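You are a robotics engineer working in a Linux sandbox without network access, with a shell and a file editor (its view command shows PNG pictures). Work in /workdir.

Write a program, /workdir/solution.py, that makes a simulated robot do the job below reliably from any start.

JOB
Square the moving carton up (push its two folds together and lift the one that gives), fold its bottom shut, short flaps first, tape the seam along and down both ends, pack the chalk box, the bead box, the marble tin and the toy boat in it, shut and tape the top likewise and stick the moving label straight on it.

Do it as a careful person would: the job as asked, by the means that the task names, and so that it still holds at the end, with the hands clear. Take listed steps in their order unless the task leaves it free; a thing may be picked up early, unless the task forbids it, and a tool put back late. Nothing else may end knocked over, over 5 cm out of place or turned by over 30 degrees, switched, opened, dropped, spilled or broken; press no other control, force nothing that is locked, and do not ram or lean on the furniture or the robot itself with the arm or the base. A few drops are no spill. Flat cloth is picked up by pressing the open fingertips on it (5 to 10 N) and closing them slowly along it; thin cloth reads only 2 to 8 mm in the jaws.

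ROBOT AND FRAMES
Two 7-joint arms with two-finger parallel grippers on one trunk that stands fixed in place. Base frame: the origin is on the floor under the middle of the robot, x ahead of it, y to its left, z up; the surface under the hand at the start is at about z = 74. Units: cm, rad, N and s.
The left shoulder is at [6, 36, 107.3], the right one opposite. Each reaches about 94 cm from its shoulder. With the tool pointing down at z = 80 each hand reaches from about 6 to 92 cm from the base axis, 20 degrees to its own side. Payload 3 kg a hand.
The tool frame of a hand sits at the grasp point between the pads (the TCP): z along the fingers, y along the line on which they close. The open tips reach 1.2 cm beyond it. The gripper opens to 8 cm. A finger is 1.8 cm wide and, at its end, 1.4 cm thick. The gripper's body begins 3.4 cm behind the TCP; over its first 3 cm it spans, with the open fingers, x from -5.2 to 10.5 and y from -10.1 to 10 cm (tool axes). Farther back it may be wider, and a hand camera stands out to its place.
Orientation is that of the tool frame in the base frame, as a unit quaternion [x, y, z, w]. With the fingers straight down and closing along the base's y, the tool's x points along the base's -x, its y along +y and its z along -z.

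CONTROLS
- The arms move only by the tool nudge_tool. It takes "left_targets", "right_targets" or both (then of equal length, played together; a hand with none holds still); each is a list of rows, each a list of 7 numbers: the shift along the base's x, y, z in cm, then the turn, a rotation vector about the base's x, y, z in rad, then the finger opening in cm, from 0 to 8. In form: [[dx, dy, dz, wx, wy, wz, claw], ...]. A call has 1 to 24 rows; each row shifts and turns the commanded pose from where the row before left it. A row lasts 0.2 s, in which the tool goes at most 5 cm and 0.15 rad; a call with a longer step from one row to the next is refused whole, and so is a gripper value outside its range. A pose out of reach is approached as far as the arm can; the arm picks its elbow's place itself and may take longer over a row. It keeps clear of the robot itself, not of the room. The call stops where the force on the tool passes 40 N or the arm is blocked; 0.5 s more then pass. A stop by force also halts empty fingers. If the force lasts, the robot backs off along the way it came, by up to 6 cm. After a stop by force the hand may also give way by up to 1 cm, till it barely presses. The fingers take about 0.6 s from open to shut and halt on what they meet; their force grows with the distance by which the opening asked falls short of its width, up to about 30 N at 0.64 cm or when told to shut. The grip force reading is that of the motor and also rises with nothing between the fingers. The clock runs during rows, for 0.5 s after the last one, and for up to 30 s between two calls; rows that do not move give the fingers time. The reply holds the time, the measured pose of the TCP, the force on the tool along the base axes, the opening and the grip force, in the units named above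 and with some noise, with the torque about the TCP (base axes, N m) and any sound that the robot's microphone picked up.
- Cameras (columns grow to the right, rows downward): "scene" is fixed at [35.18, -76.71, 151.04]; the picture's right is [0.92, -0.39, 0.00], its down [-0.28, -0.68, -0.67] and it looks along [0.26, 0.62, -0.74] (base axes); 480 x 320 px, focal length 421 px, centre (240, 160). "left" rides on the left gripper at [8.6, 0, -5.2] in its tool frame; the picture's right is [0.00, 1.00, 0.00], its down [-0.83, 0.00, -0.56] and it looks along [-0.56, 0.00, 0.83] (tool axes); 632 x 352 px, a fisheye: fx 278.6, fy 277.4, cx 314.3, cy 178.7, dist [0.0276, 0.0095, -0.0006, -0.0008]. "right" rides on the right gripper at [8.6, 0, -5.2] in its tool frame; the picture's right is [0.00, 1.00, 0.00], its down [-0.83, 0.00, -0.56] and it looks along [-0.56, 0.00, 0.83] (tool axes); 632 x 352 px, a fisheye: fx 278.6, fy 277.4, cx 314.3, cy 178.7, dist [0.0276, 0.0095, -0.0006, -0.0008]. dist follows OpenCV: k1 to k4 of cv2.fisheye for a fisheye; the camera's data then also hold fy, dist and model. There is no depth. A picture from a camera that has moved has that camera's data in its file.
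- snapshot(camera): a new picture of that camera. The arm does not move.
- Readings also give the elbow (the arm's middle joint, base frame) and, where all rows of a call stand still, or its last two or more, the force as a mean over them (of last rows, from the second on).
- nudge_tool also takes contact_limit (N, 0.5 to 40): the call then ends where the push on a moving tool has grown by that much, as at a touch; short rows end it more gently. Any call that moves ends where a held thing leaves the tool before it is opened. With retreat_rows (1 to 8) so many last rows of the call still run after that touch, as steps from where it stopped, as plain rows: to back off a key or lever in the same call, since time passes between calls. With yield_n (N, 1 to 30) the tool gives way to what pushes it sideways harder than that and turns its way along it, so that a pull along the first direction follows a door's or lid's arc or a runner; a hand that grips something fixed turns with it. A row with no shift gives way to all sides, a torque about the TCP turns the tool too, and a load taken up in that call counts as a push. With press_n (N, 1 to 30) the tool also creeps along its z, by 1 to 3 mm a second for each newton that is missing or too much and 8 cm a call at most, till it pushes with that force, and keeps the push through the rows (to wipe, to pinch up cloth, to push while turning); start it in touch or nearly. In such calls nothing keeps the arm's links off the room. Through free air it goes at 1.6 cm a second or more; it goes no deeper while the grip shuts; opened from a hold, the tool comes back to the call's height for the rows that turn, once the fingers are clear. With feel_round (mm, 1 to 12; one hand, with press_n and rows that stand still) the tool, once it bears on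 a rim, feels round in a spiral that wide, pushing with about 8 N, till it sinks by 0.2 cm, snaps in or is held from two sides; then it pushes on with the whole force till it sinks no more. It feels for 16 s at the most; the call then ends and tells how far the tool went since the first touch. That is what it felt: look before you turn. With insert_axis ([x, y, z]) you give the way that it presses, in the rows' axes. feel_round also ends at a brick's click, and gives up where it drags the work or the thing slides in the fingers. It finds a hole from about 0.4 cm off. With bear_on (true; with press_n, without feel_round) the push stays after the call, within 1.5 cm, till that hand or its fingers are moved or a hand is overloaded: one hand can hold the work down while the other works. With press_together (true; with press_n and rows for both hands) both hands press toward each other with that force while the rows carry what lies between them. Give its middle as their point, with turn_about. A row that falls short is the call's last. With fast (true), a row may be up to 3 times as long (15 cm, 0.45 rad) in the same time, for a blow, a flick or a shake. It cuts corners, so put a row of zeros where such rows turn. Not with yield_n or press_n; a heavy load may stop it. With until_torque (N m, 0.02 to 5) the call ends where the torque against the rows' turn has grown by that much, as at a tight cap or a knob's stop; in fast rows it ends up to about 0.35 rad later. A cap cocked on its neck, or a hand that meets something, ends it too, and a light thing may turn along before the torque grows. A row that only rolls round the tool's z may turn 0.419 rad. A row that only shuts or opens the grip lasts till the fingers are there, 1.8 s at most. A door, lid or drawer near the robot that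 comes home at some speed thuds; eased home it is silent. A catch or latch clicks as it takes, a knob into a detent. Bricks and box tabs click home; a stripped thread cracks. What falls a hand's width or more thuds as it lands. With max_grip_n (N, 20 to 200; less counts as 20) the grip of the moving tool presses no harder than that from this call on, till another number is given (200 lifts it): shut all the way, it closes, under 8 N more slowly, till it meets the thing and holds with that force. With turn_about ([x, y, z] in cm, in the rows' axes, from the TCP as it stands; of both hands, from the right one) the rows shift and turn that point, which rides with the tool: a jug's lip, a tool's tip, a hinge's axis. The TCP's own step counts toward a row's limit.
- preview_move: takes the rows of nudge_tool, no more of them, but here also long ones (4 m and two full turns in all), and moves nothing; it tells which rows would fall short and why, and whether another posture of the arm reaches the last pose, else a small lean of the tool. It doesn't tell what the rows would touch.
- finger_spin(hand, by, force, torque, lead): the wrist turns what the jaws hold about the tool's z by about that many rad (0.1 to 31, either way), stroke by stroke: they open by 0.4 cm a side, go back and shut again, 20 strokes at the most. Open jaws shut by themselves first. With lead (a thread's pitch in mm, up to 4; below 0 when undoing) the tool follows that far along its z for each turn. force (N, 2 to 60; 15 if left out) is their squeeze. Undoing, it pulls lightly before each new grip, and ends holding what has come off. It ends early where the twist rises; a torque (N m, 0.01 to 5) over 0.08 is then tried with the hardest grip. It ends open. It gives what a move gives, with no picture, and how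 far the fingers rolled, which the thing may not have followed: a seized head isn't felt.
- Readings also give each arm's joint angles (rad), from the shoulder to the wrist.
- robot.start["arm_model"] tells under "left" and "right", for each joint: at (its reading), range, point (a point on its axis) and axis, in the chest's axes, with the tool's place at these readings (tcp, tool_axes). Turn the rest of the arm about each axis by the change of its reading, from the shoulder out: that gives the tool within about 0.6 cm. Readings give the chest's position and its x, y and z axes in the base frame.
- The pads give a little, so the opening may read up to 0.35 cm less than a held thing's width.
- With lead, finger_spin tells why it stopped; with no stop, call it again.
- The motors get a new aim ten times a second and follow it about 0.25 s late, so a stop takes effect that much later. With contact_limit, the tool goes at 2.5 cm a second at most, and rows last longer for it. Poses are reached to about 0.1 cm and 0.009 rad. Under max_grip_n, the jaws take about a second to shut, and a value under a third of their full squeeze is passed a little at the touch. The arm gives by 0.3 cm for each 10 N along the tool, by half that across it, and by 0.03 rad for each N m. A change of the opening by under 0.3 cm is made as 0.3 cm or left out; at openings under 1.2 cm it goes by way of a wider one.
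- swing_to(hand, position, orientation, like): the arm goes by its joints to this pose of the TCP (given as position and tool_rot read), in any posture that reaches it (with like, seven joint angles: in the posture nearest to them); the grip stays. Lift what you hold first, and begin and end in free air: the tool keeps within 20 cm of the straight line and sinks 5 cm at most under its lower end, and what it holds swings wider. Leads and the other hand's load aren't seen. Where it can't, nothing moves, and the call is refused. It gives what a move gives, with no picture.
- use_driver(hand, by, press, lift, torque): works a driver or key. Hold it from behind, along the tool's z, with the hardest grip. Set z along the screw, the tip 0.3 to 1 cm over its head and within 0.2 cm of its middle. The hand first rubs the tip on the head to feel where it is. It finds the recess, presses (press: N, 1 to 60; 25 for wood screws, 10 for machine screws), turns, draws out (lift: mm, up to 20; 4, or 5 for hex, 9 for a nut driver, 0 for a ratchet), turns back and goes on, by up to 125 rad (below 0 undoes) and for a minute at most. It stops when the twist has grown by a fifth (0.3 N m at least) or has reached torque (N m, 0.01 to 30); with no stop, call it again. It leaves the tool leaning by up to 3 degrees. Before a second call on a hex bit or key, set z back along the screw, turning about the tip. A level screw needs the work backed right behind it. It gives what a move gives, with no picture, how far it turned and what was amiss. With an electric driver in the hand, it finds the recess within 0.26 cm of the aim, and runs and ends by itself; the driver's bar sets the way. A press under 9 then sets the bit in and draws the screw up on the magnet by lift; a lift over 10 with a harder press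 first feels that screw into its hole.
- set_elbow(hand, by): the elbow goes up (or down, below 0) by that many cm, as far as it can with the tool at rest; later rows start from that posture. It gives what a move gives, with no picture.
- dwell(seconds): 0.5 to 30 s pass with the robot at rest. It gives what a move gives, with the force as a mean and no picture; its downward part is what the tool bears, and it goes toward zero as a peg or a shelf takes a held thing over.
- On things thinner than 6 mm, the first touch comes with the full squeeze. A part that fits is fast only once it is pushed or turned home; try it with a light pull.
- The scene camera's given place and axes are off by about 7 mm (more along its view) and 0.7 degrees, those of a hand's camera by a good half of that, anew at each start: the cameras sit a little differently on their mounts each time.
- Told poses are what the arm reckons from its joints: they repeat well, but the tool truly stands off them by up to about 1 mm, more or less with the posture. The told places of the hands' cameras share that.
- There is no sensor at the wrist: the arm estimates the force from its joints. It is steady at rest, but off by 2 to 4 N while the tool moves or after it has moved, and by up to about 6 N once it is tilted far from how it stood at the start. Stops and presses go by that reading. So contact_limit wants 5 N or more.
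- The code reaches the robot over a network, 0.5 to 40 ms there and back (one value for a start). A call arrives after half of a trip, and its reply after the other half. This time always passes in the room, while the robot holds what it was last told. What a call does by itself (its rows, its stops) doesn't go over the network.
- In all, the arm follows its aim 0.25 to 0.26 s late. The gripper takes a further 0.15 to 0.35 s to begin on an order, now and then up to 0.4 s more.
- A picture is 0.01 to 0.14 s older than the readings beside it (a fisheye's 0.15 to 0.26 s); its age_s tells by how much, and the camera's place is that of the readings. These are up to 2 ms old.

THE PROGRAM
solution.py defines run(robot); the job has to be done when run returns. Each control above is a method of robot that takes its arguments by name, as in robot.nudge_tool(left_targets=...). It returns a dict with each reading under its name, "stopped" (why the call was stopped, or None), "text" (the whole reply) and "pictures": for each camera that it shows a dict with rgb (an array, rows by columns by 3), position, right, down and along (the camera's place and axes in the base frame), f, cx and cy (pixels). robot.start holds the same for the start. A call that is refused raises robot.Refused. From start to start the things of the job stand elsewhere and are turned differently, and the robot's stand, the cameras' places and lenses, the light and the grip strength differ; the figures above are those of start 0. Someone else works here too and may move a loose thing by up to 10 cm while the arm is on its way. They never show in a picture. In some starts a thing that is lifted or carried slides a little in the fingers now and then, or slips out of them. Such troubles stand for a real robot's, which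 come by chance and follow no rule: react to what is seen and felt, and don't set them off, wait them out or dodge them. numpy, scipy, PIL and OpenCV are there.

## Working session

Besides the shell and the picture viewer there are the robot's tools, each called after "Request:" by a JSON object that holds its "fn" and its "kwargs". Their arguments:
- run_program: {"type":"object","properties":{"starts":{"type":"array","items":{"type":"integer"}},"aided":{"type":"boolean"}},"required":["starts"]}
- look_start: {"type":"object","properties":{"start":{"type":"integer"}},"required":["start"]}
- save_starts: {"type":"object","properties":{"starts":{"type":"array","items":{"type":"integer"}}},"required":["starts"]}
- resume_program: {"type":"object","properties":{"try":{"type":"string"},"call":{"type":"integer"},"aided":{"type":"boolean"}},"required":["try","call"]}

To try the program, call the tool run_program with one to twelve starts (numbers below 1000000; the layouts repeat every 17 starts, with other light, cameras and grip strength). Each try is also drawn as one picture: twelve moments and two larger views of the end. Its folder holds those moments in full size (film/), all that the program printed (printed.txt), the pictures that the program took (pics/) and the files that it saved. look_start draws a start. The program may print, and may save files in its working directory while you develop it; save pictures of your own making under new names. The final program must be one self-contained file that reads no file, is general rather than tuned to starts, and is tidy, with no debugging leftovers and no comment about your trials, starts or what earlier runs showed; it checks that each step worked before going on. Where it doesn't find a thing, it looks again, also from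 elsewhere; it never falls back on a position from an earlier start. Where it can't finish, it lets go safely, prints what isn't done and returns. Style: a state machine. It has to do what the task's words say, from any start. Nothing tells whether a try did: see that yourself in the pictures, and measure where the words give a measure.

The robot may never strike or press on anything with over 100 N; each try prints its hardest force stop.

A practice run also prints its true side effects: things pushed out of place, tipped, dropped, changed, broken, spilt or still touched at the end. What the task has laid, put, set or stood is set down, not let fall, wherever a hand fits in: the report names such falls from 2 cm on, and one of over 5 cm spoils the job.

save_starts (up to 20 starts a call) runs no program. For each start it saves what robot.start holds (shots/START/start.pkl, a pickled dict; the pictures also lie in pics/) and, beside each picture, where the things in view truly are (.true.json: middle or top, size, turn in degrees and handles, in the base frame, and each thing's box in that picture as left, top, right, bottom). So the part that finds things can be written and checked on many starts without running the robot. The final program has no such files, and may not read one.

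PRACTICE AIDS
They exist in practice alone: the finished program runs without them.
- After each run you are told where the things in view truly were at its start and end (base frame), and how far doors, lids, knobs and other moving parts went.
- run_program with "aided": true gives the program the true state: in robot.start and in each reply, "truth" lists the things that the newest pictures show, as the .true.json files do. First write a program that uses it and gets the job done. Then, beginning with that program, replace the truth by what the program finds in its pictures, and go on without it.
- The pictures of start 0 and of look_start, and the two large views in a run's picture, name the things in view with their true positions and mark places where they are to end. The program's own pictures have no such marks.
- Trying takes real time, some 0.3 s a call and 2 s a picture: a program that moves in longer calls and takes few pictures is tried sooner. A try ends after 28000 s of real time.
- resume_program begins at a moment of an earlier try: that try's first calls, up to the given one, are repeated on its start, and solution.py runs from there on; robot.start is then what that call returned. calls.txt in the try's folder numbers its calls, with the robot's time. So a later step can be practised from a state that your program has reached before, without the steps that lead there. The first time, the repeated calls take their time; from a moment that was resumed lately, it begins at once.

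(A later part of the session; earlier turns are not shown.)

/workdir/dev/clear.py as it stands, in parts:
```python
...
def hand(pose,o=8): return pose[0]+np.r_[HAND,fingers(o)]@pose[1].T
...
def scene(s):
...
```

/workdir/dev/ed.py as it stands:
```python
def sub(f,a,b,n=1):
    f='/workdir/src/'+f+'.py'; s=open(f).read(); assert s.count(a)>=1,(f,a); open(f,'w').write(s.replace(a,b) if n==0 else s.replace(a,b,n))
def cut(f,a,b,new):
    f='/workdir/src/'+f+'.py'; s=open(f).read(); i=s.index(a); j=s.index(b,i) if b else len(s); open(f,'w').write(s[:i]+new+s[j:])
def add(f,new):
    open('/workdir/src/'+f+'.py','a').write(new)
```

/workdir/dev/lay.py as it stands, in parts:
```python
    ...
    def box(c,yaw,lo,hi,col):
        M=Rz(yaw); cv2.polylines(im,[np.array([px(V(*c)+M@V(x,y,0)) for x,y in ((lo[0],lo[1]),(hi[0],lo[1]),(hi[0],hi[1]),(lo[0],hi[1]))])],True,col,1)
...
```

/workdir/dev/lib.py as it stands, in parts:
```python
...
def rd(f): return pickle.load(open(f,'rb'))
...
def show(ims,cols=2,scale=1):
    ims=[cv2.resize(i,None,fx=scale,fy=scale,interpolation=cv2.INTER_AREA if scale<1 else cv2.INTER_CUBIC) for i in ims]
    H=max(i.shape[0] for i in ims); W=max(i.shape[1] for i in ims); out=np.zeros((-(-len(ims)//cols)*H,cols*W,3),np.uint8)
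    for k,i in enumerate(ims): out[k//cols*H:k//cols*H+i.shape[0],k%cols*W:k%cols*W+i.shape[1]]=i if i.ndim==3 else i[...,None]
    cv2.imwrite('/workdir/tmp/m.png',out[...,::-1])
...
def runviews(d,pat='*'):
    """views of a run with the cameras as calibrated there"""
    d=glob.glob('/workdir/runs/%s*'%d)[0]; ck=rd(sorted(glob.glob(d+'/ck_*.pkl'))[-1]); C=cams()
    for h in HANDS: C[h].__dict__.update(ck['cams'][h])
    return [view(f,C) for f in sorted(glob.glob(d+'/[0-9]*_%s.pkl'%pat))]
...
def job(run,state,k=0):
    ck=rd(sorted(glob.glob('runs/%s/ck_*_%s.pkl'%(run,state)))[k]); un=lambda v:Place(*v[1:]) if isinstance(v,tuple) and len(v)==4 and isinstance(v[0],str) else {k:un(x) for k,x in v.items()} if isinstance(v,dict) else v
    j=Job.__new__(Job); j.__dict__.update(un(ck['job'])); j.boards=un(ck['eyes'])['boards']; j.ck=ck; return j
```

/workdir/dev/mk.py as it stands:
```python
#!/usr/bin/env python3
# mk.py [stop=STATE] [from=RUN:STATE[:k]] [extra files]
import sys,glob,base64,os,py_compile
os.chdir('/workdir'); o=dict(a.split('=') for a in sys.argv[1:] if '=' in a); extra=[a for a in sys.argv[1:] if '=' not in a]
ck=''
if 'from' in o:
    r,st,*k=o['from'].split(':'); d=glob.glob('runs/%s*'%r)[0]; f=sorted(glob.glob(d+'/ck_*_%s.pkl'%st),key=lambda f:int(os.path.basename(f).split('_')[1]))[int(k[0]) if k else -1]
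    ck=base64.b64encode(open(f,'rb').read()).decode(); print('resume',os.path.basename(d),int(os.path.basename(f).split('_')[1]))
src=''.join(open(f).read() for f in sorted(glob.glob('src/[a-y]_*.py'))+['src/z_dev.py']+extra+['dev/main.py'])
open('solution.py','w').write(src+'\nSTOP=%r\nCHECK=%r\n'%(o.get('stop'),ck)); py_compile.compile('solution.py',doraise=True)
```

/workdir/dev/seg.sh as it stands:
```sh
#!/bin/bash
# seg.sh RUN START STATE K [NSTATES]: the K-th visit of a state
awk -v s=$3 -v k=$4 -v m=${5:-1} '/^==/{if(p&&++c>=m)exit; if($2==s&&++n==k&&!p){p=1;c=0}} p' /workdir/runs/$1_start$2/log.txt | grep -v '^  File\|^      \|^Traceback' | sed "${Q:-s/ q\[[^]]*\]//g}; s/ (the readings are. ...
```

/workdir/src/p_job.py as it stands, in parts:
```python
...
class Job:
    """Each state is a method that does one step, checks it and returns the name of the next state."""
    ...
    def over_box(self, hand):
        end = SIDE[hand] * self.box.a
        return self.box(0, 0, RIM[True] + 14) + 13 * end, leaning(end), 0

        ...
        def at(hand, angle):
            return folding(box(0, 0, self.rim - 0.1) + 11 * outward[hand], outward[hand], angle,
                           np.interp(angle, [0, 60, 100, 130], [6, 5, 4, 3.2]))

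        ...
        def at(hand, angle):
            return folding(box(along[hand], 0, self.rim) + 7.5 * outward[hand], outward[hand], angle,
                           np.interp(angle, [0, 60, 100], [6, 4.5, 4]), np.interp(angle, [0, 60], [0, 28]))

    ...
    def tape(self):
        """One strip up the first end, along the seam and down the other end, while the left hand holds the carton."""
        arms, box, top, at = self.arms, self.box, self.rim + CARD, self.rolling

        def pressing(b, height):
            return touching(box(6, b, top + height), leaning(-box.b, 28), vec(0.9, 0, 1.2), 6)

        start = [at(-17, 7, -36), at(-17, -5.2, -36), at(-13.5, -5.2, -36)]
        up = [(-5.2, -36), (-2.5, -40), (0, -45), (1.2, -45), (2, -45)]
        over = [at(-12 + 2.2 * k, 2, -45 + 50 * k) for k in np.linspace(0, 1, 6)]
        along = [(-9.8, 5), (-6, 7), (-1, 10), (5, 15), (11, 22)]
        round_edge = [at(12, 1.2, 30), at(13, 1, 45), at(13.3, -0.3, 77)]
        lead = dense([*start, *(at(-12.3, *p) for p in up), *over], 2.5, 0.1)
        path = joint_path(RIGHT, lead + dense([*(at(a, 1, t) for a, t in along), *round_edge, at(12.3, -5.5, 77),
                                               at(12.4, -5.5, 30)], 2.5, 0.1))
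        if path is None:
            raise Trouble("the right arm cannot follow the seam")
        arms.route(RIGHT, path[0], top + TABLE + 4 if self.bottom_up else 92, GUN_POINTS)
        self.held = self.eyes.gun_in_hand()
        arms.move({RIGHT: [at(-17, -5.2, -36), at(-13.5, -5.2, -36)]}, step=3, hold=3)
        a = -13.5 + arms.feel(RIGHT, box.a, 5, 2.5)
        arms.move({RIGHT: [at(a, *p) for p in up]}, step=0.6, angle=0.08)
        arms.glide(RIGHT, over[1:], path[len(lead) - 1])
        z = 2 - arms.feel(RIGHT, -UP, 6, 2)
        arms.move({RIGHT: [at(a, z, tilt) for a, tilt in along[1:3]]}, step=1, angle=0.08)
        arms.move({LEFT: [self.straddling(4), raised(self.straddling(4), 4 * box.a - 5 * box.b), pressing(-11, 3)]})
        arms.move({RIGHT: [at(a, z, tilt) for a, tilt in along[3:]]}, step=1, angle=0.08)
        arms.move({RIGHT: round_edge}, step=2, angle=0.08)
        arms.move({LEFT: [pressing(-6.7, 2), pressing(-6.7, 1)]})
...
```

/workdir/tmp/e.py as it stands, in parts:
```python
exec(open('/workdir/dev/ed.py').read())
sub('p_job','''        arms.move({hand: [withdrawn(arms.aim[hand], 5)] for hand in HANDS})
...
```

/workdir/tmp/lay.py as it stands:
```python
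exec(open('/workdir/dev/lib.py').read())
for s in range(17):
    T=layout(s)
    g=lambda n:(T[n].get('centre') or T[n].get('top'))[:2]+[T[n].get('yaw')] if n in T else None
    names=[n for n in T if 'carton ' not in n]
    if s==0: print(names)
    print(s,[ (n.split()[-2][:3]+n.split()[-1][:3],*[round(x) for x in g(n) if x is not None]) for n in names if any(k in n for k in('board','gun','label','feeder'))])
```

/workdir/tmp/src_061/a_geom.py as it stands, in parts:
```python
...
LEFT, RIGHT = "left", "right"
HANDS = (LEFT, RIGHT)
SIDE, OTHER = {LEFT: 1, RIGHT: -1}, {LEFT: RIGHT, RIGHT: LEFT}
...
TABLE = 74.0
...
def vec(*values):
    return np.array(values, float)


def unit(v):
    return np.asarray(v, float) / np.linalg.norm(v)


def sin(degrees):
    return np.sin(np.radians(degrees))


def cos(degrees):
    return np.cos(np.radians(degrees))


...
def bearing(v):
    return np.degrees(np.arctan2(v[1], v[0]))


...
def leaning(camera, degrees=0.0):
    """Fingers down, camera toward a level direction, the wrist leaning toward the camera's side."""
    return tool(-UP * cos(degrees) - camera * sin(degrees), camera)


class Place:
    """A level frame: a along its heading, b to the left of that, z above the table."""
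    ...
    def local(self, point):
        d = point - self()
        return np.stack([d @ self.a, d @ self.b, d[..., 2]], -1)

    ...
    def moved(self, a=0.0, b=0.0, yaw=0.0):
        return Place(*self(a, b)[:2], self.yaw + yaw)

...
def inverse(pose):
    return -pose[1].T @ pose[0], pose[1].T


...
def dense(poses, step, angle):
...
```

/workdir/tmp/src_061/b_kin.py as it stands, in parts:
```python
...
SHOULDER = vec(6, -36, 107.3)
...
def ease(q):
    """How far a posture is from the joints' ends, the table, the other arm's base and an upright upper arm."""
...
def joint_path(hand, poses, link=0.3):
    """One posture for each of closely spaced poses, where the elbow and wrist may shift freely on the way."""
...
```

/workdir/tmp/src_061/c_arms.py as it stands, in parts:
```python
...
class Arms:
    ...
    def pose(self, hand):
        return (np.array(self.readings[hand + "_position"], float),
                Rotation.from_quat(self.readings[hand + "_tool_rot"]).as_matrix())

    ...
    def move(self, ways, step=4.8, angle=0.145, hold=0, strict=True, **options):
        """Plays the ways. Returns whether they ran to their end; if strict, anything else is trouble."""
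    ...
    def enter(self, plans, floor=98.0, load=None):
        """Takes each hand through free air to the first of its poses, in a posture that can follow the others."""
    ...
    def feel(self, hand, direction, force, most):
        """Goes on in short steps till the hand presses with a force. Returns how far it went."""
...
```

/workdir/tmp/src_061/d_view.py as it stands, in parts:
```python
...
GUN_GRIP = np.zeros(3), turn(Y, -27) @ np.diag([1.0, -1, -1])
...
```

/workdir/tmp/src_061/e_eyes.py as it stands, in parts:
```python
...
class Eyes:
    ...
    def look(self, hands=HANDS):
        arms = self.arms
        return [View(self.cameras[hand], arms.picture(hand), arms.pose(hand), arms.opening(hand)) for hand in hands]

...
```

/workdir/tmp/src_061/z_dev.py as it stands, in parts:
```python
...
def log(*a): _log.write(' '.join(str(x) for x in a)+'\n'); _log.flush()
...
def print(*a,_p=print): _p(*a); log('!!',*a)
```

View /workdir/tmp/m.png

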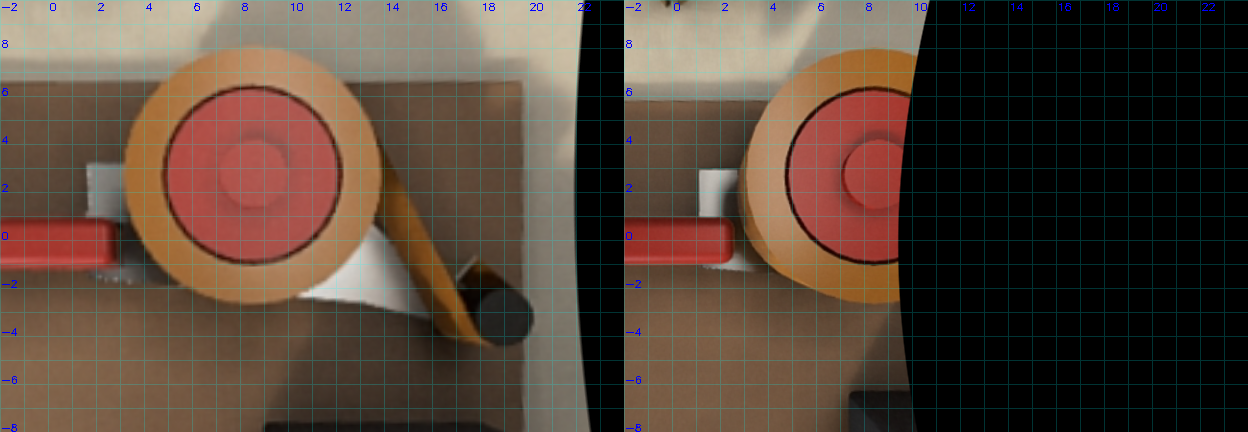

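```bash
cd /workdir; cat > tmp/feas.py <<'E'
exec(open('/workdir/dev/clear.py').read())
j=job('061_start45','tape',1); at=j.rolling; j.held=inverse(GUN_GRIP)
def poses():
    start = [at(-17, 7, -53), at(-17, -5.2, -53), at(-13.5, -5.2, -53)]
    up = [(-5.2, -53), (-2.5, -60), (0, -66), (2, -66)]
    over = [at(-12 + 2.2*k, 2, -66 + 71 * k) for k in np.linspace(0, 1, 7)]
    along = [(-9.8, 5), (-6, 7), (-1, 10), (5, 15), (11, 22)]
    return dense([*start, *(at(-12.3, *p) for p in up), *over,*(at(a, 1, t) for a, t in along),at(12, 1.2, 30), at(13, 1, 45), at(13.3, -0.3, 77), at(12.3, -5.5, 77),at(12.4, -5.5, 30)], 2.5, 0.1)
xs,ys,ws=np.arange(44,73,4),np.arange(-24,13,4),np.arange(95,156,5)
E=np.zeros((2,len(xs),len(ys),len(ws)))
for u in (0,1):
  j.bottom_up=bool(u)
  for i,x in enumerate(xs):
    for k,y in enumerate(ys):
      for m,w in enumerate(ws):
        j.box=Place(x,y,w); p=joint_path(RIGHT,poses()); E[u,i,k,m]=0 if p is None else ease(np.array(p)).min()
pickle.dump((xs,ys,ws,E),open('tmp/feas.pkl','wb'))
E
time python3 tmp/feas.py; cat > tmp/t.py <<'E'
exec(open('/workdir/dev/clear.py').read())
from scipy.interpolate import RegularGridInterpolator as R
xs,ys,ws,E=rd('tmp/feas.pkl'); f=R((xs,ys,ws),E[0],bounds_error=False,fill_value=0)
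j=job('061_start45','tape',1); at=j.rolling; j.held=inverse(GUN_GRIP); j.box=Place(0,0,0)
H=np.concatenate([hand(p,2.2) for p in [at(-15.5,-5.2,-53),at(-12.3,-5.2,-53),at(-12.3,-2.5,-60),at(-12.3,0,-66),at(-12.3,2,-66)]]); H=H[H[:,2]<TABLE+9.8][:,:2]
from scipy.spatial import ConvexHull
hull=H[ConvexHull(H).vertices]; print(np.round(hull.T,0)); H=H[::7]
for s in range(17):
    S=scene(s); L=S['T']['moving label']; F=Place(*L['centre'][:2],L['yaw']+90).moved(3,0)
    low,high,front=S['low'],S['high']+S['shove'],S['front']
    x0,y0=max(front+8,58),max(low+17.5,min(-4,high-25)); w0=bearing(vec(x0,y0,0)-SHOULDER)+95-(x0-55)*.15
    def clr(x,y,w):
        p=Place(x,y,w); q=F.local(p()+H[:,:1]*p.a+H[:,1:]*p.b)[:,:2]; return (np.abs(q)-6).max(1).min()
    ok=[]
    for x in np.arange(max(44,front+3),72,2):
      for y in np.arange(low+14,high-13,2):
        for w in ws:
            e=f((x,y,w))
            if e>.15 and y-low>11.35*abs(sin(w))+7.85*abs(cos(w))+1 and clr(x,y,w)>1: ok.append((np.hypot(x-x0,y-y0)+abs(w-w0)*.2,x-front,y-low,high-y,w,float(e)))
    ok.sort()
    print(s,'front %.0f low %.0f high %.0f'%(front,low,high),'now',np.round([x0,y0,w0]),'clr %.0f'%clr(x0,y0,w0),len(ok),ok and '| x-f %.0f y-l %.0f h-y %.0f w %d e %.2f'%ok[0][1:])
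E
python3 tmp/t.py
```

```text
[[-44. -42. -38. -36. -31. -25. -24. -25. -25. -30. -41. -44.]
 [  7.   2.   2.   3.   4.   8.  11.  12.  13.  13.  10.   8.]]
0 front 45 low -29 high 14 now [ 58. -11. 120.] clr -5 343 | x-f 13 y-l 18 h-y 25 w 135 e 0.27
1 front 56 low -35 high 8 now [ 64. -17. 112.] clr 0 220 | x-f 7 y-l 18 h-y 25 w 110 e 0.32
2 front 38 low -22 high 24 now [ 58.  -4. 126.] clr 0 253 | x-f 20 y-l 18 h-y 28 w 130 e 0.23
3 front 46 low -13 high 30 now [ 58.   4. 132.] clr -1 55 | x-f 13 y-l 18 h-y 25 w 140 e 0.16
4 front 41 low -19 high 24 now [ 58.  -1. 128.] clr -1 167 | x-f 17 y-l 18 h-y 25 w 135 e 0.21
5 front 39 low -36 high 16 now [ 58.  -9. 122.] clr 4 651 | x-f 19 y-l 26 h-y 26 w 120 e 0.26
6 front 50 low -27 high 17 now [ 58.  -8. 123.] clr -3 192 | x-f 7 y-l 18 h-y 26 w 110 e 0.15
7 front 34 low -25 high 18 now [ 58.  -7. 124.] clr 2 358 | x-f 24 y-l 18 h-y 25 w 125 e 0.25
8 front 54 low -37 high 12 now [ 62. -13. 116.] clr 1 368 | x-f 7 y-l 24 h-y 25 w 110 e 0.27
9 front 42 low -30 high 14 now [ 58. -12. 120.] clr -5 359 | x-f 17 y-l 20 h-y 24 w 130 e 0.31
10 front 48 low -18 high 30 now [ 58.  -0. 129.] clr -5 77 | x-f 11 y-l 18 h-y 30 w 140 e 0.21
11 front 45 low -28 high 15 now [ 58. -10. 122.] clr -4 321 | x-f 13 y-l 18 h-y 25 w 135 e 0.28
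12 front 45 low -26 high 17 now [ 58.  -8. 123.] clr -5 246 | x-f 13 y-l 20 h-y 23 w 135 e 0.27
13 front 47 low -27 high 22 now [ 58.  -4. 126.] clr -1 237 | x-f 11 y-l 24 h-y 25 w 130 e 0.22
14 front 47 low -29 high 15 now [ 58. -10. 121.] clr -4 315 | x-f 11 y-l 18 h-y 25 w 140 e 0.18
15 front 46 low -24 high 20 now [ 58.  -5. 125.] clr -5 179 | x-f 11 y-l 18 h-y 25 w 140 e 0.24
16 front 44 low -14 high 30 now [ 58.   4. 132.] clr -1 63 | x-f 13 y-l 18 h-y 26 w 140 e 0.16
real	3m6.173s
user	3m1.786s
sys	0m2.273s
```

```bash
cd /workdir; python3 - <<'E'
exec(open('/workdir/dev/ed.py').read())
sub('p_job','''        start = [at(-17, 7, -36), at(-17, -5.2, -36), at(-13.5, -5.2, -36)]
        up = [(-5.2, -36), (-2.5, -40), (0, -45), (1.2, -45), (2, -45)]
        over = [at(-12 + 2.2 * k, 2, -45 + 50 * k) for k in np.linspace(0, 1, 6)]''','''        start = [at(-17, 7, -45), at(-17, -4.8, -45), at(-13.5, -4.8, -45)]
        up = [(-4.8, -45), (-2.5, -50), (0, -56), (1.2, -59), (2, -60)]
        over = [at(-12 + 2.2 * k, 2, -60 + 65 * k) for k in np.linspace(0, 1, 6)]''')
sub('p_job','arms.move({RIGHT: [at(-17, -5.2, -36), at(-13.5, -5.2, -36)]}, step=3, hold=3)','arms.move({RIGHT: [at(-17, -4.8, -45), at(-13.5, -4.8, -45)]}, step=3, hold=3)')
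sub('p_job','arms.feel(RIGHT, box.a, 5, 2.5)','arms.feel(RIGHT, box.a, 3.5, 2.5)')
E
python3 dev/mk.py from=061_start45:tape:1; dev/seg.sh 061 45 tape 1 | cut -c1-110 | head -24; cat dev/lay.py | head -30
```

```text
resume 061_start45 353
== tape 112 176s
#113 179s sw R[67.6 -33.0 118.0] F[0.4 -1.9 -3.4] o2.2 
#114 181s sw R[77.6 -37.3 107.9] F[1.2 -2.6 -1.7] o2.2 
   fit [0.1 0.1 1.8] 0.53
   gun err centre [-0.2 0.2 -0.2] handle [-0.3 0.0 -0.2]
#116 184s R[75.3 -34.7 95.7] F[2.2 -2.7 -2.7] o2.2 
#117 185s R[75.2 -34.5 95.7] F[2.2 -3.2 -2.9] o2.2 
#118 186s R[75.0 -34.3 95.7] F[1.8 -2.8 -3.7] o2.2 
#119 187s R[74.9 -34.1 95.7] F[1.4 -2.9 -2.9] o2.2 
#120 188s R[74.8 -33.9 95.7] F[1.2 -2.9 -4.0] o2.2 
#121 189s R[74.6 -33.7 95.7] F[1.0 -2.8 -3.5] o2.2 
#122 190s R[74.5 -33.7 95.7] F[2.4 -5.9 -2.6] o2.2 heard: rip
#123 191s R[74.4 -33.6 95.7] F[3.4 -7.3 -2.9] o2.2 
#124 193s R[74.3 -33.5 95.7] F[3.9 -8.2 -2.3] o2.2 
#125 195s R[75.4 -34.9 95.8] F[3.6 -5.8 -2.8] o2.4 heard: rip, rip
#126 197s sw R[75.2 -34.1 100.2] F[2.2 -2.3 -3.2] o2.2 
#127 198s sw R[74.0 -32.4 104.3] F[2.0 -3.1 -3.8] o2.2 
#128 199s sw R[72.2 -30.0 107.8] F[0.7 -3.0 -1.7] o2.2 
#129 200s sw R[70.1 -26.9 110.6] F[0.4 -1.9 -1.6] o2.2 
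#130 202s sw R[67.7 -23.5 112.5] F[1.2 -3.2 -1.6] o2.2 
#131 203s sw R[65.0 -19.8 113.3] F[0.9 -2.2 -3.2] o2.2 
#132 204s R[64.9 -19.8 113.2] F[1.2 -1.5 -3.0] o2.2 
#133 205s R[65.0 -19.7 112.9] F[1.5 -1.8 -2.2] o2.2 
#134 206s R[64.9 -19.8 112.7] F[1.8 -1.7 -1.6] o2.2 
from tools import *
def things(s):
    T={}
    for f in glob.glob('/workdir/shots/%d/pics/*.true.json'%s):
        for t in json.load(open(f))['things']: T[t['name']]=t
    return T
if __name__=='__main__':
  ims=[]
  for s in range(17):
    T=things(s); st=pickle.load(open('/workdir/shots/%d/start.pkl'%s,'rb')); k=2.0
    im=ortho(st['pictures']['scene'],V(0,0,74),V(0,-1,0),V(1,0,0),(-75,80),(25,115),k,grid=0)
    px=lambda p:(int((75-p[1])*k),int((115-p[0])*k))
    def box(c,yaw,lo,hi,col):
        M=Rz(yaw); cv2.polylines(im,[np.array([px(V(*c)+M@V(x,y,0)) for x,y in ((lo[0],lo[1]),(hi[0],lo[1]),(hi[0],hi[1]),(lo[0],hi[1]))])],True,col,1)
    for n,t in T.items():
        if n=='moving carton': box(t['centre'],t['yaw'],(-11,-12.5),(26,12.5),(255,0,0))
        elif 'size' in t and 'centre' in t: h=np.array(t['size'][:2])/2; box(t['centre'],t['yaw'],-h,h,(0,0,255))
    cv2.putText(im,str(s),(3,14),0,.5,(0,255,0),2); ims.append(im)
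    print(s,{n.split()[-2][:3]+n.split()[-1][:3]:(*t['centre'][:2],t['yaw']) for n,t in T.items() if 'yaw' in t and 'centre' in t and any(w in n for w in('board','gun','leaflet')) or n=='moving carton'})
  ims+=[ims[0]*0]*3; save(np.vstack([np.hstack(ims[i:i+4]) for i in range(0,20,4)]))
```

Request:
{"fn": "resume_program", "kwargs": {"try": "061_start45", "call": 353, "aided": true}}

```text
start 45: the program ran to its end; ended at 667 s after 95 calls; force stops 0; side effects: none; picture: runs/063_start45/film.png
truly, at the start (base frame, cm): moving carton middle [61.1, -1.1, 74.2], turned -90.0 degrees; chalk box middle [52.5, 17.3, 76.4], turned -3.0 degrees; moving carton inside top [56.6, -1.1, 81.8], turned -90.0 degrees; bead box middle [73.5, 26.0, 76.8], turned -3.0 degrees; marble tin middle [63.3, 25.6, 76.8], turned -90.0 degrees; toy boat middle [68.1, 17.0, 77.0], turned -4.0 degrees; moving label middle [68.7, -52.0, 82.6], turned -93.0 degrees; moving carton back bottom flap middle [52.1, -16.1, 75.1], turned to 0.0 degrees (shut 90.0, open 0.0); moving carton back wall middle [61.0, -16.1, 75.1], turned to 178.0 degrees (shut 90.0, open 0.0); small yellow play board middle [62.0, 27.0, 74.5], turned -90.0 degrees; moving carton front bottom flap middle [52.2, -1.1, 74.2], turned to 0.0 degrees (shut 90.0, open 0.0); moving carton left bottom flap middle [52.6, 2.4, 74.8], turned to 0.0 degrees (shut 90.0, open 0.0); moving carton back top flap middle [69.9, -16.2, 75.1], turned to 0.0 degrees (shut 90.0, open 0.0); red tape gun middle [62.3, -35.4, 78.0], turned -3.0 degrees; moving carton left wall middle [61.1, 2.4, 74.8], turned to 2.0 degrees (shut 90.0, open 0.0); moving carton front top flap middle [69.9, -1.2, 74.2], turned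 to 0.0 degrees (shut 90.0, open 0.0)
truly, at the end (base frame, cm): moving carton middle [64.6, -6.3, 79.2], turned -60.0 degrees; moving label middle [55.3, -12.3, 84.6], turned 30.0 degrees; moving carton left top flap middle [54.6, -3.9, 83.9], turned to 89.7 degrees (shut 90.0, open 0.0); moving carton right top flap middle [61.7, -16.9, 83.9], turned to 89.7 degrees (shut 90.0, open 0.0); moving carton back top flap middle [54.9, -12.6, 84.4], turned to 88.6 degrees (shut 90.0, open 0.0); moving carton front top flap middle [61.3, -8.2, 84.4], turned to 88.7 degrees (shut 90.0, open 0.0); moving carton left wall middle [52.5, -0.7, 79.2], turned to 87.5 degrees (shut 90.0, open 0.0); moving carton right wall middle [63.7, -20.1, 79.2], turned to 87.5 degrees (shut 90.0, open 0.0); moving carton back wall middle [51.6, -14.5, 79.2], turned to 92.5 degrees (shut 90.0, open 0.0); red tape gun middle [62.2, -35.1, 78.0], turned -3.0 degrees; small brown play board middle [62.2, -43.9, 74.5], turned -92.0 degrees; label feeder middle [71.4, -52.1, 78.8], turned -92.0 degrees; small yellow play board middle [62.3, 29.6, 74.5], turned -92.0 degrees
truly, parts that move: moving carton back bottom flap turns from 90 (shut) to 0 (open) degrees: 0 at the start, 0 to 0 on the way, 0 at the end; moving carton back wall turns from 90 (shut) to 0 (open) degrees: 178 at the start, 92.5 to 178 on the way, 92.5 at the end; moving carton front bottom flap turns from 90 (shut) to 0 (open) degrees: 0 at the start, 0 to 0 on the way, 0 at the end; moving carton left bottom flap turns from 90 (shut) to 0 (open) degrees: 0 at the start, 0 to 0 on the way, 0 at the end; moving carton back top flap turns from 90 (shut) to 0 (open) degrees: 0 at the start, 0 to 88.7 on the way, 88.6 at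 the end; moving carton left wall turns from 90 (shut) to 0 (open) degrees: 2 at the start, 2 to 87.5 on the way, 87.5 at the end; moving carton front top flap turns from 90 (shut) to 0 (open) degrees: 0 at the start, 0 to 88.8 on the way, 88.7 at the end; moving carton left top flap turns from 90 (shut) to 0 (open) degrees: 89.5 at the start, 89.5 to 89.7 on the way, 89.7 at the end
```

```bash
cd /workdir; dev/seg.sh 063 45 tape 1 | cut -c1-110 ; cat > tmp/t.py <<'E'
exec(open('/workdir/dev/lib.py').read())
vs=runviews('063_start45','check_seam_?')+runviews('063_start45','press_label_?')[:2]
show([v.raw for v in vs],2,1)
E
python3 tmp/t.py
```

```text
== tape 353 517s
#354 520s sw R[66.7 -38.7 118.4] F[1.0 -1.6 -2.1] o2.2 
#355 522s sw R[75.0 -38.8 103.1] F[-0.8 -2.2 -2.2] o2.2 
   fit [0.4 -0.0 1.5] 0.59
   gun err centre [-0.1 0.3 -0.2] handle [-0.2 0.0 -0.3]
#357 524s R[73.0 -36.0 91.4] F[1.6 -2.5 -2.4] o2.2 
#358 525s R[72.9 -35.8 91.4] F[2.0 -3.6 -2.4] o2.2 
#359 526s R[72.7 -35.5 91.4] F[1.9 -3.0 -3.0] o2.2 
#360 528s R[72.7 -35.3 91.4] F[1.7 -3.6 -3.4] o2.2 
#361 529s R[72.5 -35.1 91.4] F[2.4 -4.3 -3.5] o2.2 heard: rip
#362 530s R[72.3 -35.0 91.4] F[3.6 -6.1 -3.3] o2.2 
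#363 531s R[72.2 -34.9 91.4] F[4.0 -7.0 -2.8] o2.2 
#364 533s R[73.4 -36.8 93.6] F[1.9 -2.1 -3.2] o2.2 heard: rip
#365 534s sw R[72.4 -34.5 97.6] F[0.5 -2.0 -2.5] o2.2 
#366 536s sw R[70.8 -31.6 101.0] F[0.7 -2.4 -1.5] o2.2 
#367 538s sw R[68.7 -28.1 103.8] F[1.4 -3.6 -1.5] o2.2 
#368 539s sw R[66.5 -24.2 105.5] F[0.6 -1.8 -2.3] o2.2 
#369 541s sw R[64.0 -20.2 106.4] F[1.6 -3.2 -2.3] o2.2 
#370 542s R[64.0 -20.1 106.2] F[1.6 -2.9 -2.3] o2.2 
#371 543s R[64.0 -20.1 105.9] F[1.4 -2.8 -0.6] o2.2 
#372 544s R[64.0 -20.1 105.7] F[1.2 -2.8 0.3] o2.2 
#373 545s R[64.0 -20.1 105.6] F[1.6 -3.0 4.4] o2.2 heard: rip
#374 546s R[64.0 -20.1 105.5] F[1.7 -3.5 6.4] o2.2 
#375 549s R[58.6 -11.1 105.4] F[2.1 -4.6 9.1] o2.2 heard: rip, rip
#376 553s L[64.3 0.4 89.3] F[-0.3 1.9 2.7] o6.0 
#377 557s R[50.5 2.9 104.9] F[3.0 -2.1 6.3] o2.2 heard: rip, rip, rip
#378 560s R[42.4 17.2 92.0] F[-0.3 -3.9 -1.3] o2.2 
#379 561s L[60.6 -1.8 87.3] F[-0.3 1.2 1.3] o6.0 
#380 563s L[60.6 -1.7 85.9] F[-1.6 2.9 8.9] o6.0 
#381 564s R[42.5 16.9 92.0] F[0.8 -3.4 -0.6] o2.2 
#382 566s R[42.7 16.8 92.0] F[0.8 -3.2 -1.0] o2.2 
#383 567s R[42.8 16.5 92.0] F[1.2 -2.5 -2.0] o2.2 
#384 568s R[43.0 16.3 92.0] F[0.6 -2.4 -2.3] o2.2 
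#385 569s R[42.9 16.1 92.0] F[-1.5 1.1 -0.5] o2.2 heard: rip
#386 571s R[42.8 16.1 86.8] F[-2.5 0.8 -1.1] o2.2 heard: rip, snap, rip
#387 575s R[48.6 6.1 98.2] F[-2.4 1.8 1.8] o2.2 heard: snap
#388 576s R[45.0 12.4 99.5] F[1.3 -3.4 -2.2] o2.2 
#389 578s L[65.1 17.1 96.3] F[-0.2 1.0 0.9] o6.0 R[45.1 12.4 111.4] F[1.2 -2.8 -1.7] o2.2 
   fit [0.5 -0.0 0.7] 0.61
   gun err centre [0.2 -0.2 -0.2] handle [-0.0 -0.1 -0.3]
```

View /workdir/tmp/m.png

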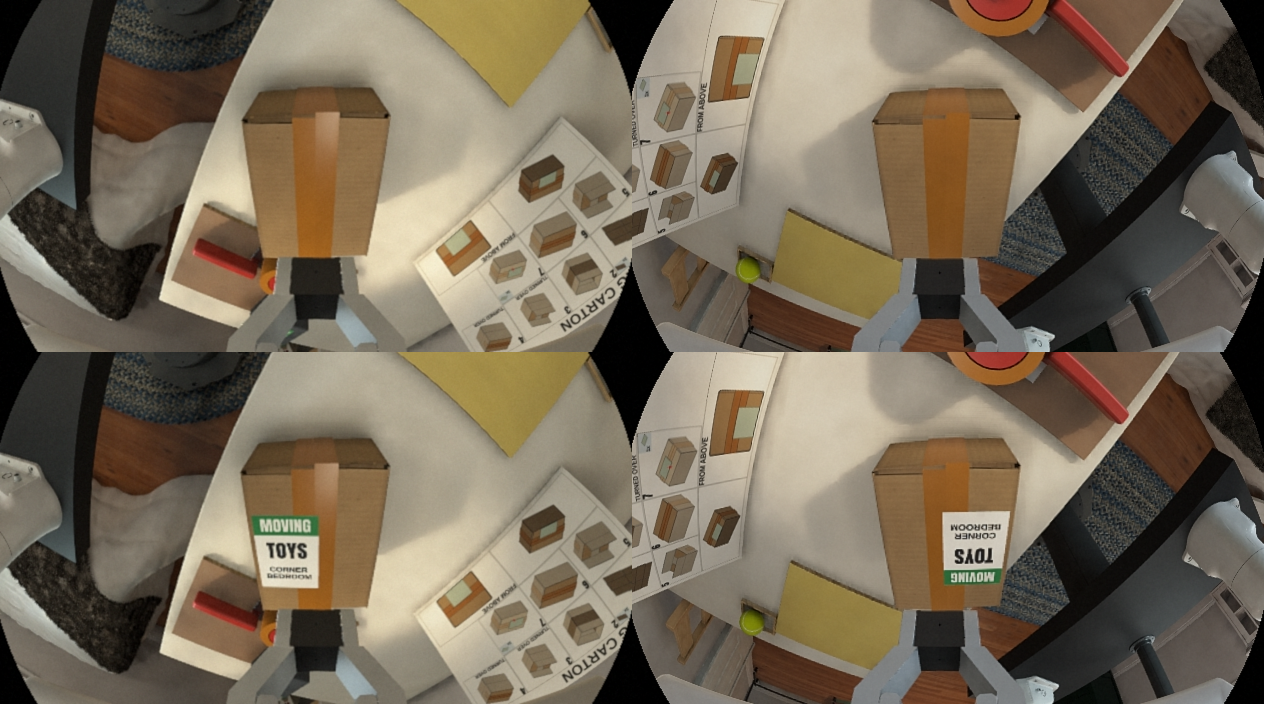

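```bash
cd /workdir; cat > dev/x_ends.py <<'E'
def _ends(self):
    arms,box=self.arms,self.box
    for hand in HANDS:
        end=SIDE[hand]*box.a
        arms.enter({hand:[self.over_box(hand),(box(0,0,self.rim+4)+15*end,leaning(end,15),8)]})
        arms.move({hand:[(box(0,0,self.rim+4)+15*end,leaning(end,15),8)]}); self.eyes.look([hand])
        arms.move({hand:[(box(0,5,self.rim+4)+13*end,leaning(unit(end+1.0*box.b),15),8)]},strict=False); self.eyes.look([hand])
        arms.move({hand:[self.over_box(hand)]},strict=False)
Job.check_seam=_ends
E
python3 dev/mk.py from=063_start45:check_seam dev/x_ends.py
```

```text
resume 063_start45 401
```

Request:
{"fn": "resume_program", "kwargs": {"try": "063_start45", "call": 401, "aided": false}}

```text
start 45: the program ran to its end; ended at 610 s after 14 calls; force stops 0; side effects: none; picture: runs/064_start45/film.png
truly, at the start (base frame, cm): moving carton middle [61.1, -1.1, 74.2], turned -90.0 degrees; chalk box middle [52.5, 17.3, 76.4], turned -3.0 degrees; moving carton inside top [56.6, -1.1, 81.8], turned -90.0 degrees; bead box middle [73.5, 26.0, 76.8], turned -3.0 degrees; marble tin middle [63.3, 25.6, 76.8], turned -90.0 degrees; toy boat middle [68.1, 17.0, 77.0], turned -4.0 degrees; moving label middle [68.7, -52.0, 82.6], turned -93.0 degrees; moving carton back bottom flap middle [52.1, -16.1, 75.1], turned to 0.0 degrees (shut 90.0, open 0.0); moving carton back wall middle [61.0, -16.1, 75.1], turned to 178.0 degrees (shut 90.0, open 0.0); small yellow play board middle [62.0, 27.0, 74.5], turned -90.0 degrees; moving carton front bottom flap middle [52.2, -1.1, 74.2], turned to 0.0 degrees (shut 90.0, open 0.0); moving carton left bottom flap middle [52.6, 2.4, 74.8],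 turned to 0.0 degrees (shut 90.0, open 0.0); moving carton back top flap middle [69.9, -16.2, 75.1], turned to 0.0 degrees (shut 90.0, open 0.0); red tape gun middle [62.3, -35.4, 78.0], turned -3.0 degrees; moving carton left wall middle [61.1, 2.4, 74.8], turned to 2.0 degrees (shut 90.0, open 0.0); moving carton front top flap middle [69.9, -1.2, 74.2], turned to 0.0 degrees (shut 90.0, open 0.0)
truly, at the end (base frame, cm): moving carton middle [64.6, -6.3, 79.2], turned -60.0 degrees; moving label middle [68.7, -52.0, 82.6], turned -93.0 degrees; moving carton right top flap middle [61.7, -16.8, 83.9], turned to 89.7 degrees (shut 90.0, open 0.0); moving carton left top flap middle [54.6, -3.9, 83.9], turned to 89.7 degrees (shut 90.0, open 0.0); moving carton back top flap middle [54.9, -12.6, 84.4], turned to 88.6 degrees (shut 90.0, open 0.0); moving carton front top flap middle [61.3, -8.2, 84.4], turned to 88.7 degrees (shut 90.0, open 0.0); moving carton right wall middle [63.7, -20.1, 79.2], turned to 87.5 degrees (shut 90.0, open 0.0); moving carton left wall middle [52.5, -0.7, 79.2], turned to 87.5 degrees (shut 90.0, open 0.0); moving carton back wall middle [51.6, -14.5, 79.2], turned to 92.5 degrees (shut 90.0, open 0.0); red tape gun middle [62.1, -35.1, 78.0], turned -3.0 degrees; small brown play board middle [62.1, -43.9, 74.5], turned -93.0 degrees; label feeder middle [71.3, -52.2, 78.8], turned -93.0 degrees; small yellow play board middle [62.3, 29.6, 74.5], turned -92.0 degrees
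truly, parts that move: moving carton back bottom flap turns from 90 (shut) to 0 (open) degrees: 0 at the start, 0 to 0 on the way, 0 at the end; moving carton back wall turns from 90 (shut) to 0 (open) degrees: 178 at the start, 92.5 to 178 on the way, 92.5 at the end; moving carton front bottom flap turns from 90 (shut) to 0 (open) degrees: 0 at the start, 0 to 0 on the way, 0 at the end; moving carton left bottom flap turns from 90 (shut) to 0 (open) degrees: 0 at the start, 0 to 0 on the way, 0 at the end; moving carton back top flap turns from 90 (shut) to 0 (open) degrees: 0 at the start, 0 to 88.7 on the way, 88.6 at the end; moving carton left wall turns from 90 (shut) to 0 (open) degrees: 2 at the start, 2 to 87.5 on the way, 87.5 at the end; moving carton front top flap turns from 90 (shut) to 0 (open) degrees: 0 at the start, 0 to 88.8 on the way, 88.7 at the end; moving carton left top flap turns from 90 (shut) to 0 (open) degrees: 89.5 at the start, 89.5 to 89.7 on the way, 89.7 at the end
```

```bash
cd /workdir; cat > tmp/t.py <<'E'
exec(open('/workdir/dev/lib.py').read())
vs=runviews('064_start45','check_seam_?')
show([v.raw[20:250,160:480] for v in vs],2,1.8)
E
python3 tmp/t.py
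```

```text
(no output)
```

View /workdir/tmp/m.png

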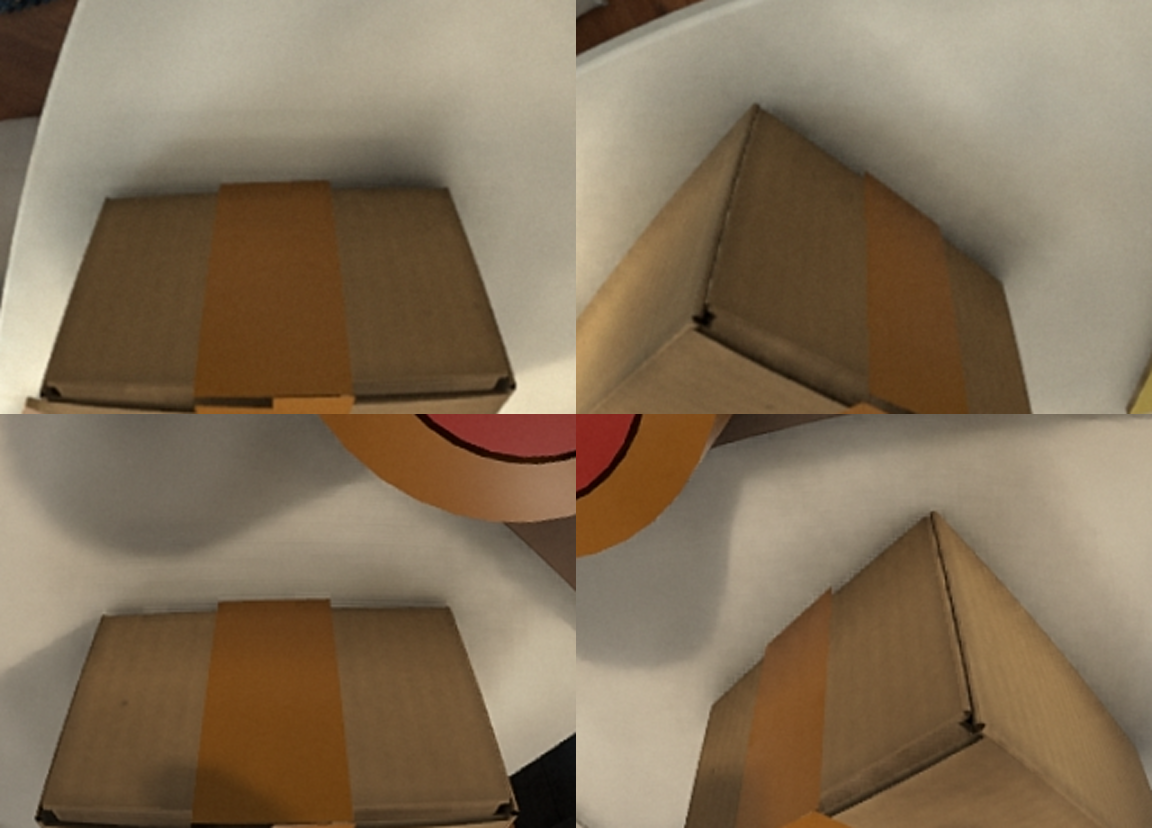

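```bash
cd /workdir; for f in runs/0[3-6]*/log.txt; do awk -v f=$f '/^==/{s=$2} /heard:.*snap/{sub(/ q\[[^]]*\]/,""); print substr(f,6,11), s, $0}' $f; done | cut -c1-130 | tail -32; grep -n "heard" runs/063_start45/calls.txt | tail -3 | cut -c1-200; sed -n '384,388p' runs/063_start45/calls.txt | cut -c1-200
```

```text
034_start5/        at (16, -6, 35) Fa 0.0 Fb -0.1 Fz -3.1 tq -0.10 ['heard: snap']
038_start5/  # 76 19 a-3.8 z1.3 ps5 deep 7.24 f -0.6 FAB [-7.21  1.13 -0.6 ] tq -1.15 dt 0.8 ['heard: snap']
040_start5/  # 36 (18, -5.5, 30) F [0.92 0.21 0.  ] tq 0.66 o2.20 [-0.4  0.6  1.6  2.4 -2.1  1.1  1.5]  ['heard: snap']
041_start5/  # 31 (12.4, -5.5, 30) F [6.15 0.92 2.8 ] tq 0.86 o2.20 [-0.6  0.6  1.7  2.4 -2.2  1.   1.5]  ['heard: snap']
047_start7/ tape #116 226s R[45.3 11.9 104.1] F[-3.2 0.7 -8.7] o2.2 right hand out of reach, approached as far as the arm can: row
049_start7/ tape #115 224s R[46.6 10.5 105.2] F[-4.8 2.8 -4.9] o2.2 heard: snap
055_start7/ tape #295 536s R[39.5 19.9 86.7] F[-5.5 2.6 -7.7] o2.2 heard: rip, snap, rip
055_start7/ tape #296 539s R[46.4 10.7 98.0] F[-5.0 2.3 -6.0] o2.2 heard: snap
059_start36 tape #122 232s R[45.5 10.2 105.5] F[-4.0 5.3 -3.0] o2.2 heard: snap
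059_start39 tape #115 215s R[46.7 5.3 105.4] F[0.2 6.5 2.9] o2.2 heard: snap
059_start39 tape #296 527s R[40.9 16.3 86.8] F[1.9 3.7 -3.0] o2.2 heard: rip, rip, snap, rip
059_start39 tape #297 531s R[47.1 6.8 98.0] F[-2.2 4.9 4.3] o2.2 heard: snap
061_start43 tape #152 242s R[46.9 3.8 105.3] F[-4.4 5.4 -1.2] o2.2 heard: snap
061_start44 tape #155 238s R[45.0 12.4 105.1] F[-3.3 1.9 -1.1] o2.2 heard: snap
061_start45 tape #150 239s R[46.4 5.6 105.2] F[-2.0 1.1 2.8] o2.2 heard: snap
061_start47 tape #161 252s R[45.5 10.7 105.0] F[-5.6 6.8 5.1] o2.2 heard: snap
061_start47 tape #383 562s R[78.0 -28.6 105.0] F[0.3 -0.6 -4.4] o2.2 heard: snap
061_start47 tape #397 580s R[78.0 -28.0 104.8] F[0.0 0.1 -3.3] o2.2 heard: snap
061_start48 tape #194 287s L[62.1 0.6 97.0] F[-0.7 -0.2 0.7] o6.0 heard: snap
061_start49 tape #157 232s R[77.0 -29.8 95.8] F[0.9 3.0 -10.8] o2.2 heard: snap
061_start49 tape #179 267s R[48.0 4.9 111.2] F[1.7 0.1 -1.0] o2.2 heard: snap
062_start45 tape #365 534s R[71.0 -32.7 93.4] F[2.9 -5.3 -2.0] o2.2 heard: snap, rip
063_start45 tape #386 571s R[42.8 16.1 86.8] F[-2.5 0.8 -1.1] o2.2 heard: rip, snap, rip
063_start45 tape #387 575s R[48.6 6.1 98.2] F[-2.4 1.8 1.8] o2.2 heard: snap
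384 567.8 s nudge_tool
385 569.0 s nudge_tool
386 571.3 s nudge_tool
387 574.6 s nudge_tool
388 576.3 s nudge_tool
```

```bash
cd /workdir; cat > dev/x_down.py <<'E'
def _down(self):
    arms,box,at=self.arms,self.box,self.rolling
    arms.aim={h:arms.pose(h) for h in HANDS}; arms.claw={LEFT:6,RIGHT:0}
    a=13.3-1.25
    arms.move({RIGHT:[at(a,-0.3,77)]})
    for z in np.arange(-0.8,-5.6,-0.5):
        log('z',z); arms.move({RIGHT:[at(a,z,77)]},hold=1)
    for t in (70,60,50,45,40,35,30,28):
        log('t',t); arms.move({RIGHT:[at(a+.4,-5.5,t)]},angle=.08,strict=False)
Job.tape=_down
E
python3 dev/mk.py from=063_start45:tape dev/x_down.py
```

```text
resume 063_start45 353
```

Request:
{"fn": "resume_program", "kwargs": {"try": "063_start45", "call": 385, "aided": false}}

```text
start 45: the program ran to its end; ended at 586 s after 19 calls; force stops 0; side effects: carton front top is still touched; tape gun is still touched; picture: runs/065_start45/film.png
truly, at the start (base frame, cm): moving carton middle [61.1, -1.1, 74.2], turned -90.0 degrees; chalk box middle [52.5, 17.3, 76.4], turned -3.0 degrees; moving carton inside top [56.6, -1.1, 81.8], turned -90.0 degrees; bead box middle [73.5, 26.0, 76.8], turned -3.0 degrees; marble tin middle [63.3, 25.6, 76.8], turned -90.0 degrees; toy boat middle [68.1, 17.0, 77.0], turned -4.0 degrees; moving label middle [68.7, -52.0, 82.6], turned -93.0 degrees; moving carton back bottom flap middle [52.1, -16.1, 75.1], turned to 0.0 degrees (shut 90.0, open 0.0); moving carton back wall middle [61.0, -16.1, 75.1], turned to 178.0 degrees (shut 90.0, open 0.0); small yellow play board middle [62.0, 27.0, 74.5], turned -90.0 degrees; moving carton front bottom flap middle [52.2, -1.1, 74.2], turned to 0.0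 degrees (shut 90.0, open 0.0); moving carton left bottom flap middle [52.6, 2.4, 74.8], turned to 0.0 degrees (shut 90.0, open 0.0); moving carton back top flap middle [69.9, -16.2, 75.1], turned to 0.0 degrees (shut 90.0, open 0.0); red tape gun middle [62.3, -35.4, 78.0], turned -3.0 degrees; moving carton left wall middle [61.1, 2.4, 74.8], turned to 2.0 degrees (shut 90.0, open 0.0); moving carton front top flap middle [69.9, -1.2, 74.2], turned to 0.0 degrees (shut 90.0, open 0.0)
truly, at the end (base frame, cm): moving carton middle [64.6, -6.2, 79.2], turned -60.0 degrees; moving label middle [68.7, -52.0, 82.6], turned -93.0 degrees; moving carton front top flap middle [61.3, -8.2, 84.4], turned to 88.2 degrees (shut 90.0, open 0.0); moving carton left top flap middle [54.5, -3.9, 83.9], turned to 89.7 degrees (shut 90.0, open 0.0); red tape gun middle [50.6, 2.9, 94.3], turned -62.0 degrees; moving carton left wall middle [52.4, -0.7, 79.2], turned to 87.5 degrees (shut 90.0, open 0.0); moving carton back top flap middle [54.9, -12.6, 84.4], turned to 88.2 degrees (shut 90.0, open 0.0); moving carton right top flap middle [61.7, -16.8, 83.9], turned to 89.6 degrees (shut 90.0, open 0.0); moving carton back wall middle [51.6, -14.5, 79.2], turned to 92.5 degrees (shut 90.0, open 0.0); moving carton right wall middle [63.7, -20.1, 79.2], turned to 87.5 degrees (shut 90.0, open 0.0); small yellow play board middle [62.3, 29.6, 74.5], turned -92.0 degrees; moving carton leaflet middle [99.6, -1.1, 87.3], turned -92.0 degrees; small brown play board middle [62.1, -43.9, 74.5], turned -93.0 degrees
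truly, parts that move: moving carton back bottom flap turns from 90 (shut) to 0 (open) degrees: 0 at the start, 0 to 0 on the way, 0 at the end; moving carton back wall turns from 90 (shut) to 0 (open) degrees: 178 at the start, 92.5 to 178 on the way, 92.5 at the end; moving carton front bottom flap turns from 90 (shut) to 0 (open) degrees: 0 at the start, 0 to 0 on the way, 0 at the end; moving carton left bottom flap turns from 90 (shut) to 0 (open) degrees: 0 at the start, 0 to 0 on the way, 0 at the end; moving carton back top flap turns from 90 (shut) to 0 (open) degrees: 0 at the start, 0 to 88.3 on the way, 88.2 at the end; moving carton left wall turns from 90 (shut) to 0 (open) degrees: 2 at the start, 2 to 87.5 on the way, 87.5 at the end; moving carton front top flap turns from 90 (shut) to 0 (open) degrees: 0 at the start, 0 to 88.3 on the way, 88.2 at the end; moving carton left top flap turns from 90 (shut) to 0 (open) degrees: 89.5 at the start, 89.5 to 89.7 on the way, 89.7 at the end
```

```bash
cd /workdir; sed 's/ q\[[^]]*\]//' runs/065_start45/log.txt | paste - - | cut -c1-150
```

```text
== tape 353 568s	#354 569s R[43.0 16.1 92.0] F[-4.1 3.4 3.6] o2.2 
z -0.8	#355 570s R[42.8 16.2 91.7] F[-4.9 5.2 6.0] o2.2 
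z -1.3	#356 571s R[43.0 16.0 90.9] F[-2.7 0.9 -0.3] o2.2 heard: rip
z -1.8	#357 572s R[43.0 16.0 90.4] F[-2.2 -0.5 -1.2] o2.2 heard: rip
z -2.3	#358 573s R[43.0 16.0 89.9] F[-1.4 -0.8 -1.2] o2.2 
z -2.8	#359 574s R[43.0 16.0 89.4] F[-2.4 0.6 -1.1] o2.2 
z -3.3	#360 575s R[43.0 16.0 88.9] F[-2.2 0.8 -1.8] o2.2 
z -3.8	#361 576s R[43.0 16.0 88.4] F[-1.5 1.2 -1.0] o2.2 heard: rip
z -4.3	#362 577s R[43.0 16.0 87.8] F[-0.8 -1.0 -1.4] o2.2 
z -4.8	#363 578s R[43.0 16.0 87.4] F[-2.0 0.1 -1.7] o2.2 
z -5.3	#364 578s R[43.0 16.0 86.9] F[-2.1 0.5 -0.8] o2.2 heard: snap, rip
t 70	#365 579s R[43.5 15.3 88.8] F[0.8 -1.8 -2.0] o2.2 
t 60	#366 581s R[44.4 13.6 91.7] F[1.1 -2.5 -1.9] o2.2 
t 50	#367 582s R[45.6 11.5 94.2] F[1.4 -3.0 -2.2] o2.2 
t 45	#368 583s R[46.4 10.3 95.2] F[1.4 -2.3 -1.2] o2.2 
t 40	#369 584s R[47.1 9.1 96.2] F[-0.9 -1.0 -0.5] o2.2 heard: snap
t 35	#370 585s R[47.8 7.8 97.0] F[-0.4 -1.0 -1.5] o2.2 
t 30	#371 586s R[48.5 6.6 97.9] F[-1.7 3.1 2.6] o2.2 
t 28	#372 586s R[48.7 6.1 98.2] F[-3.6 4.0 4.5] o2.2 
```

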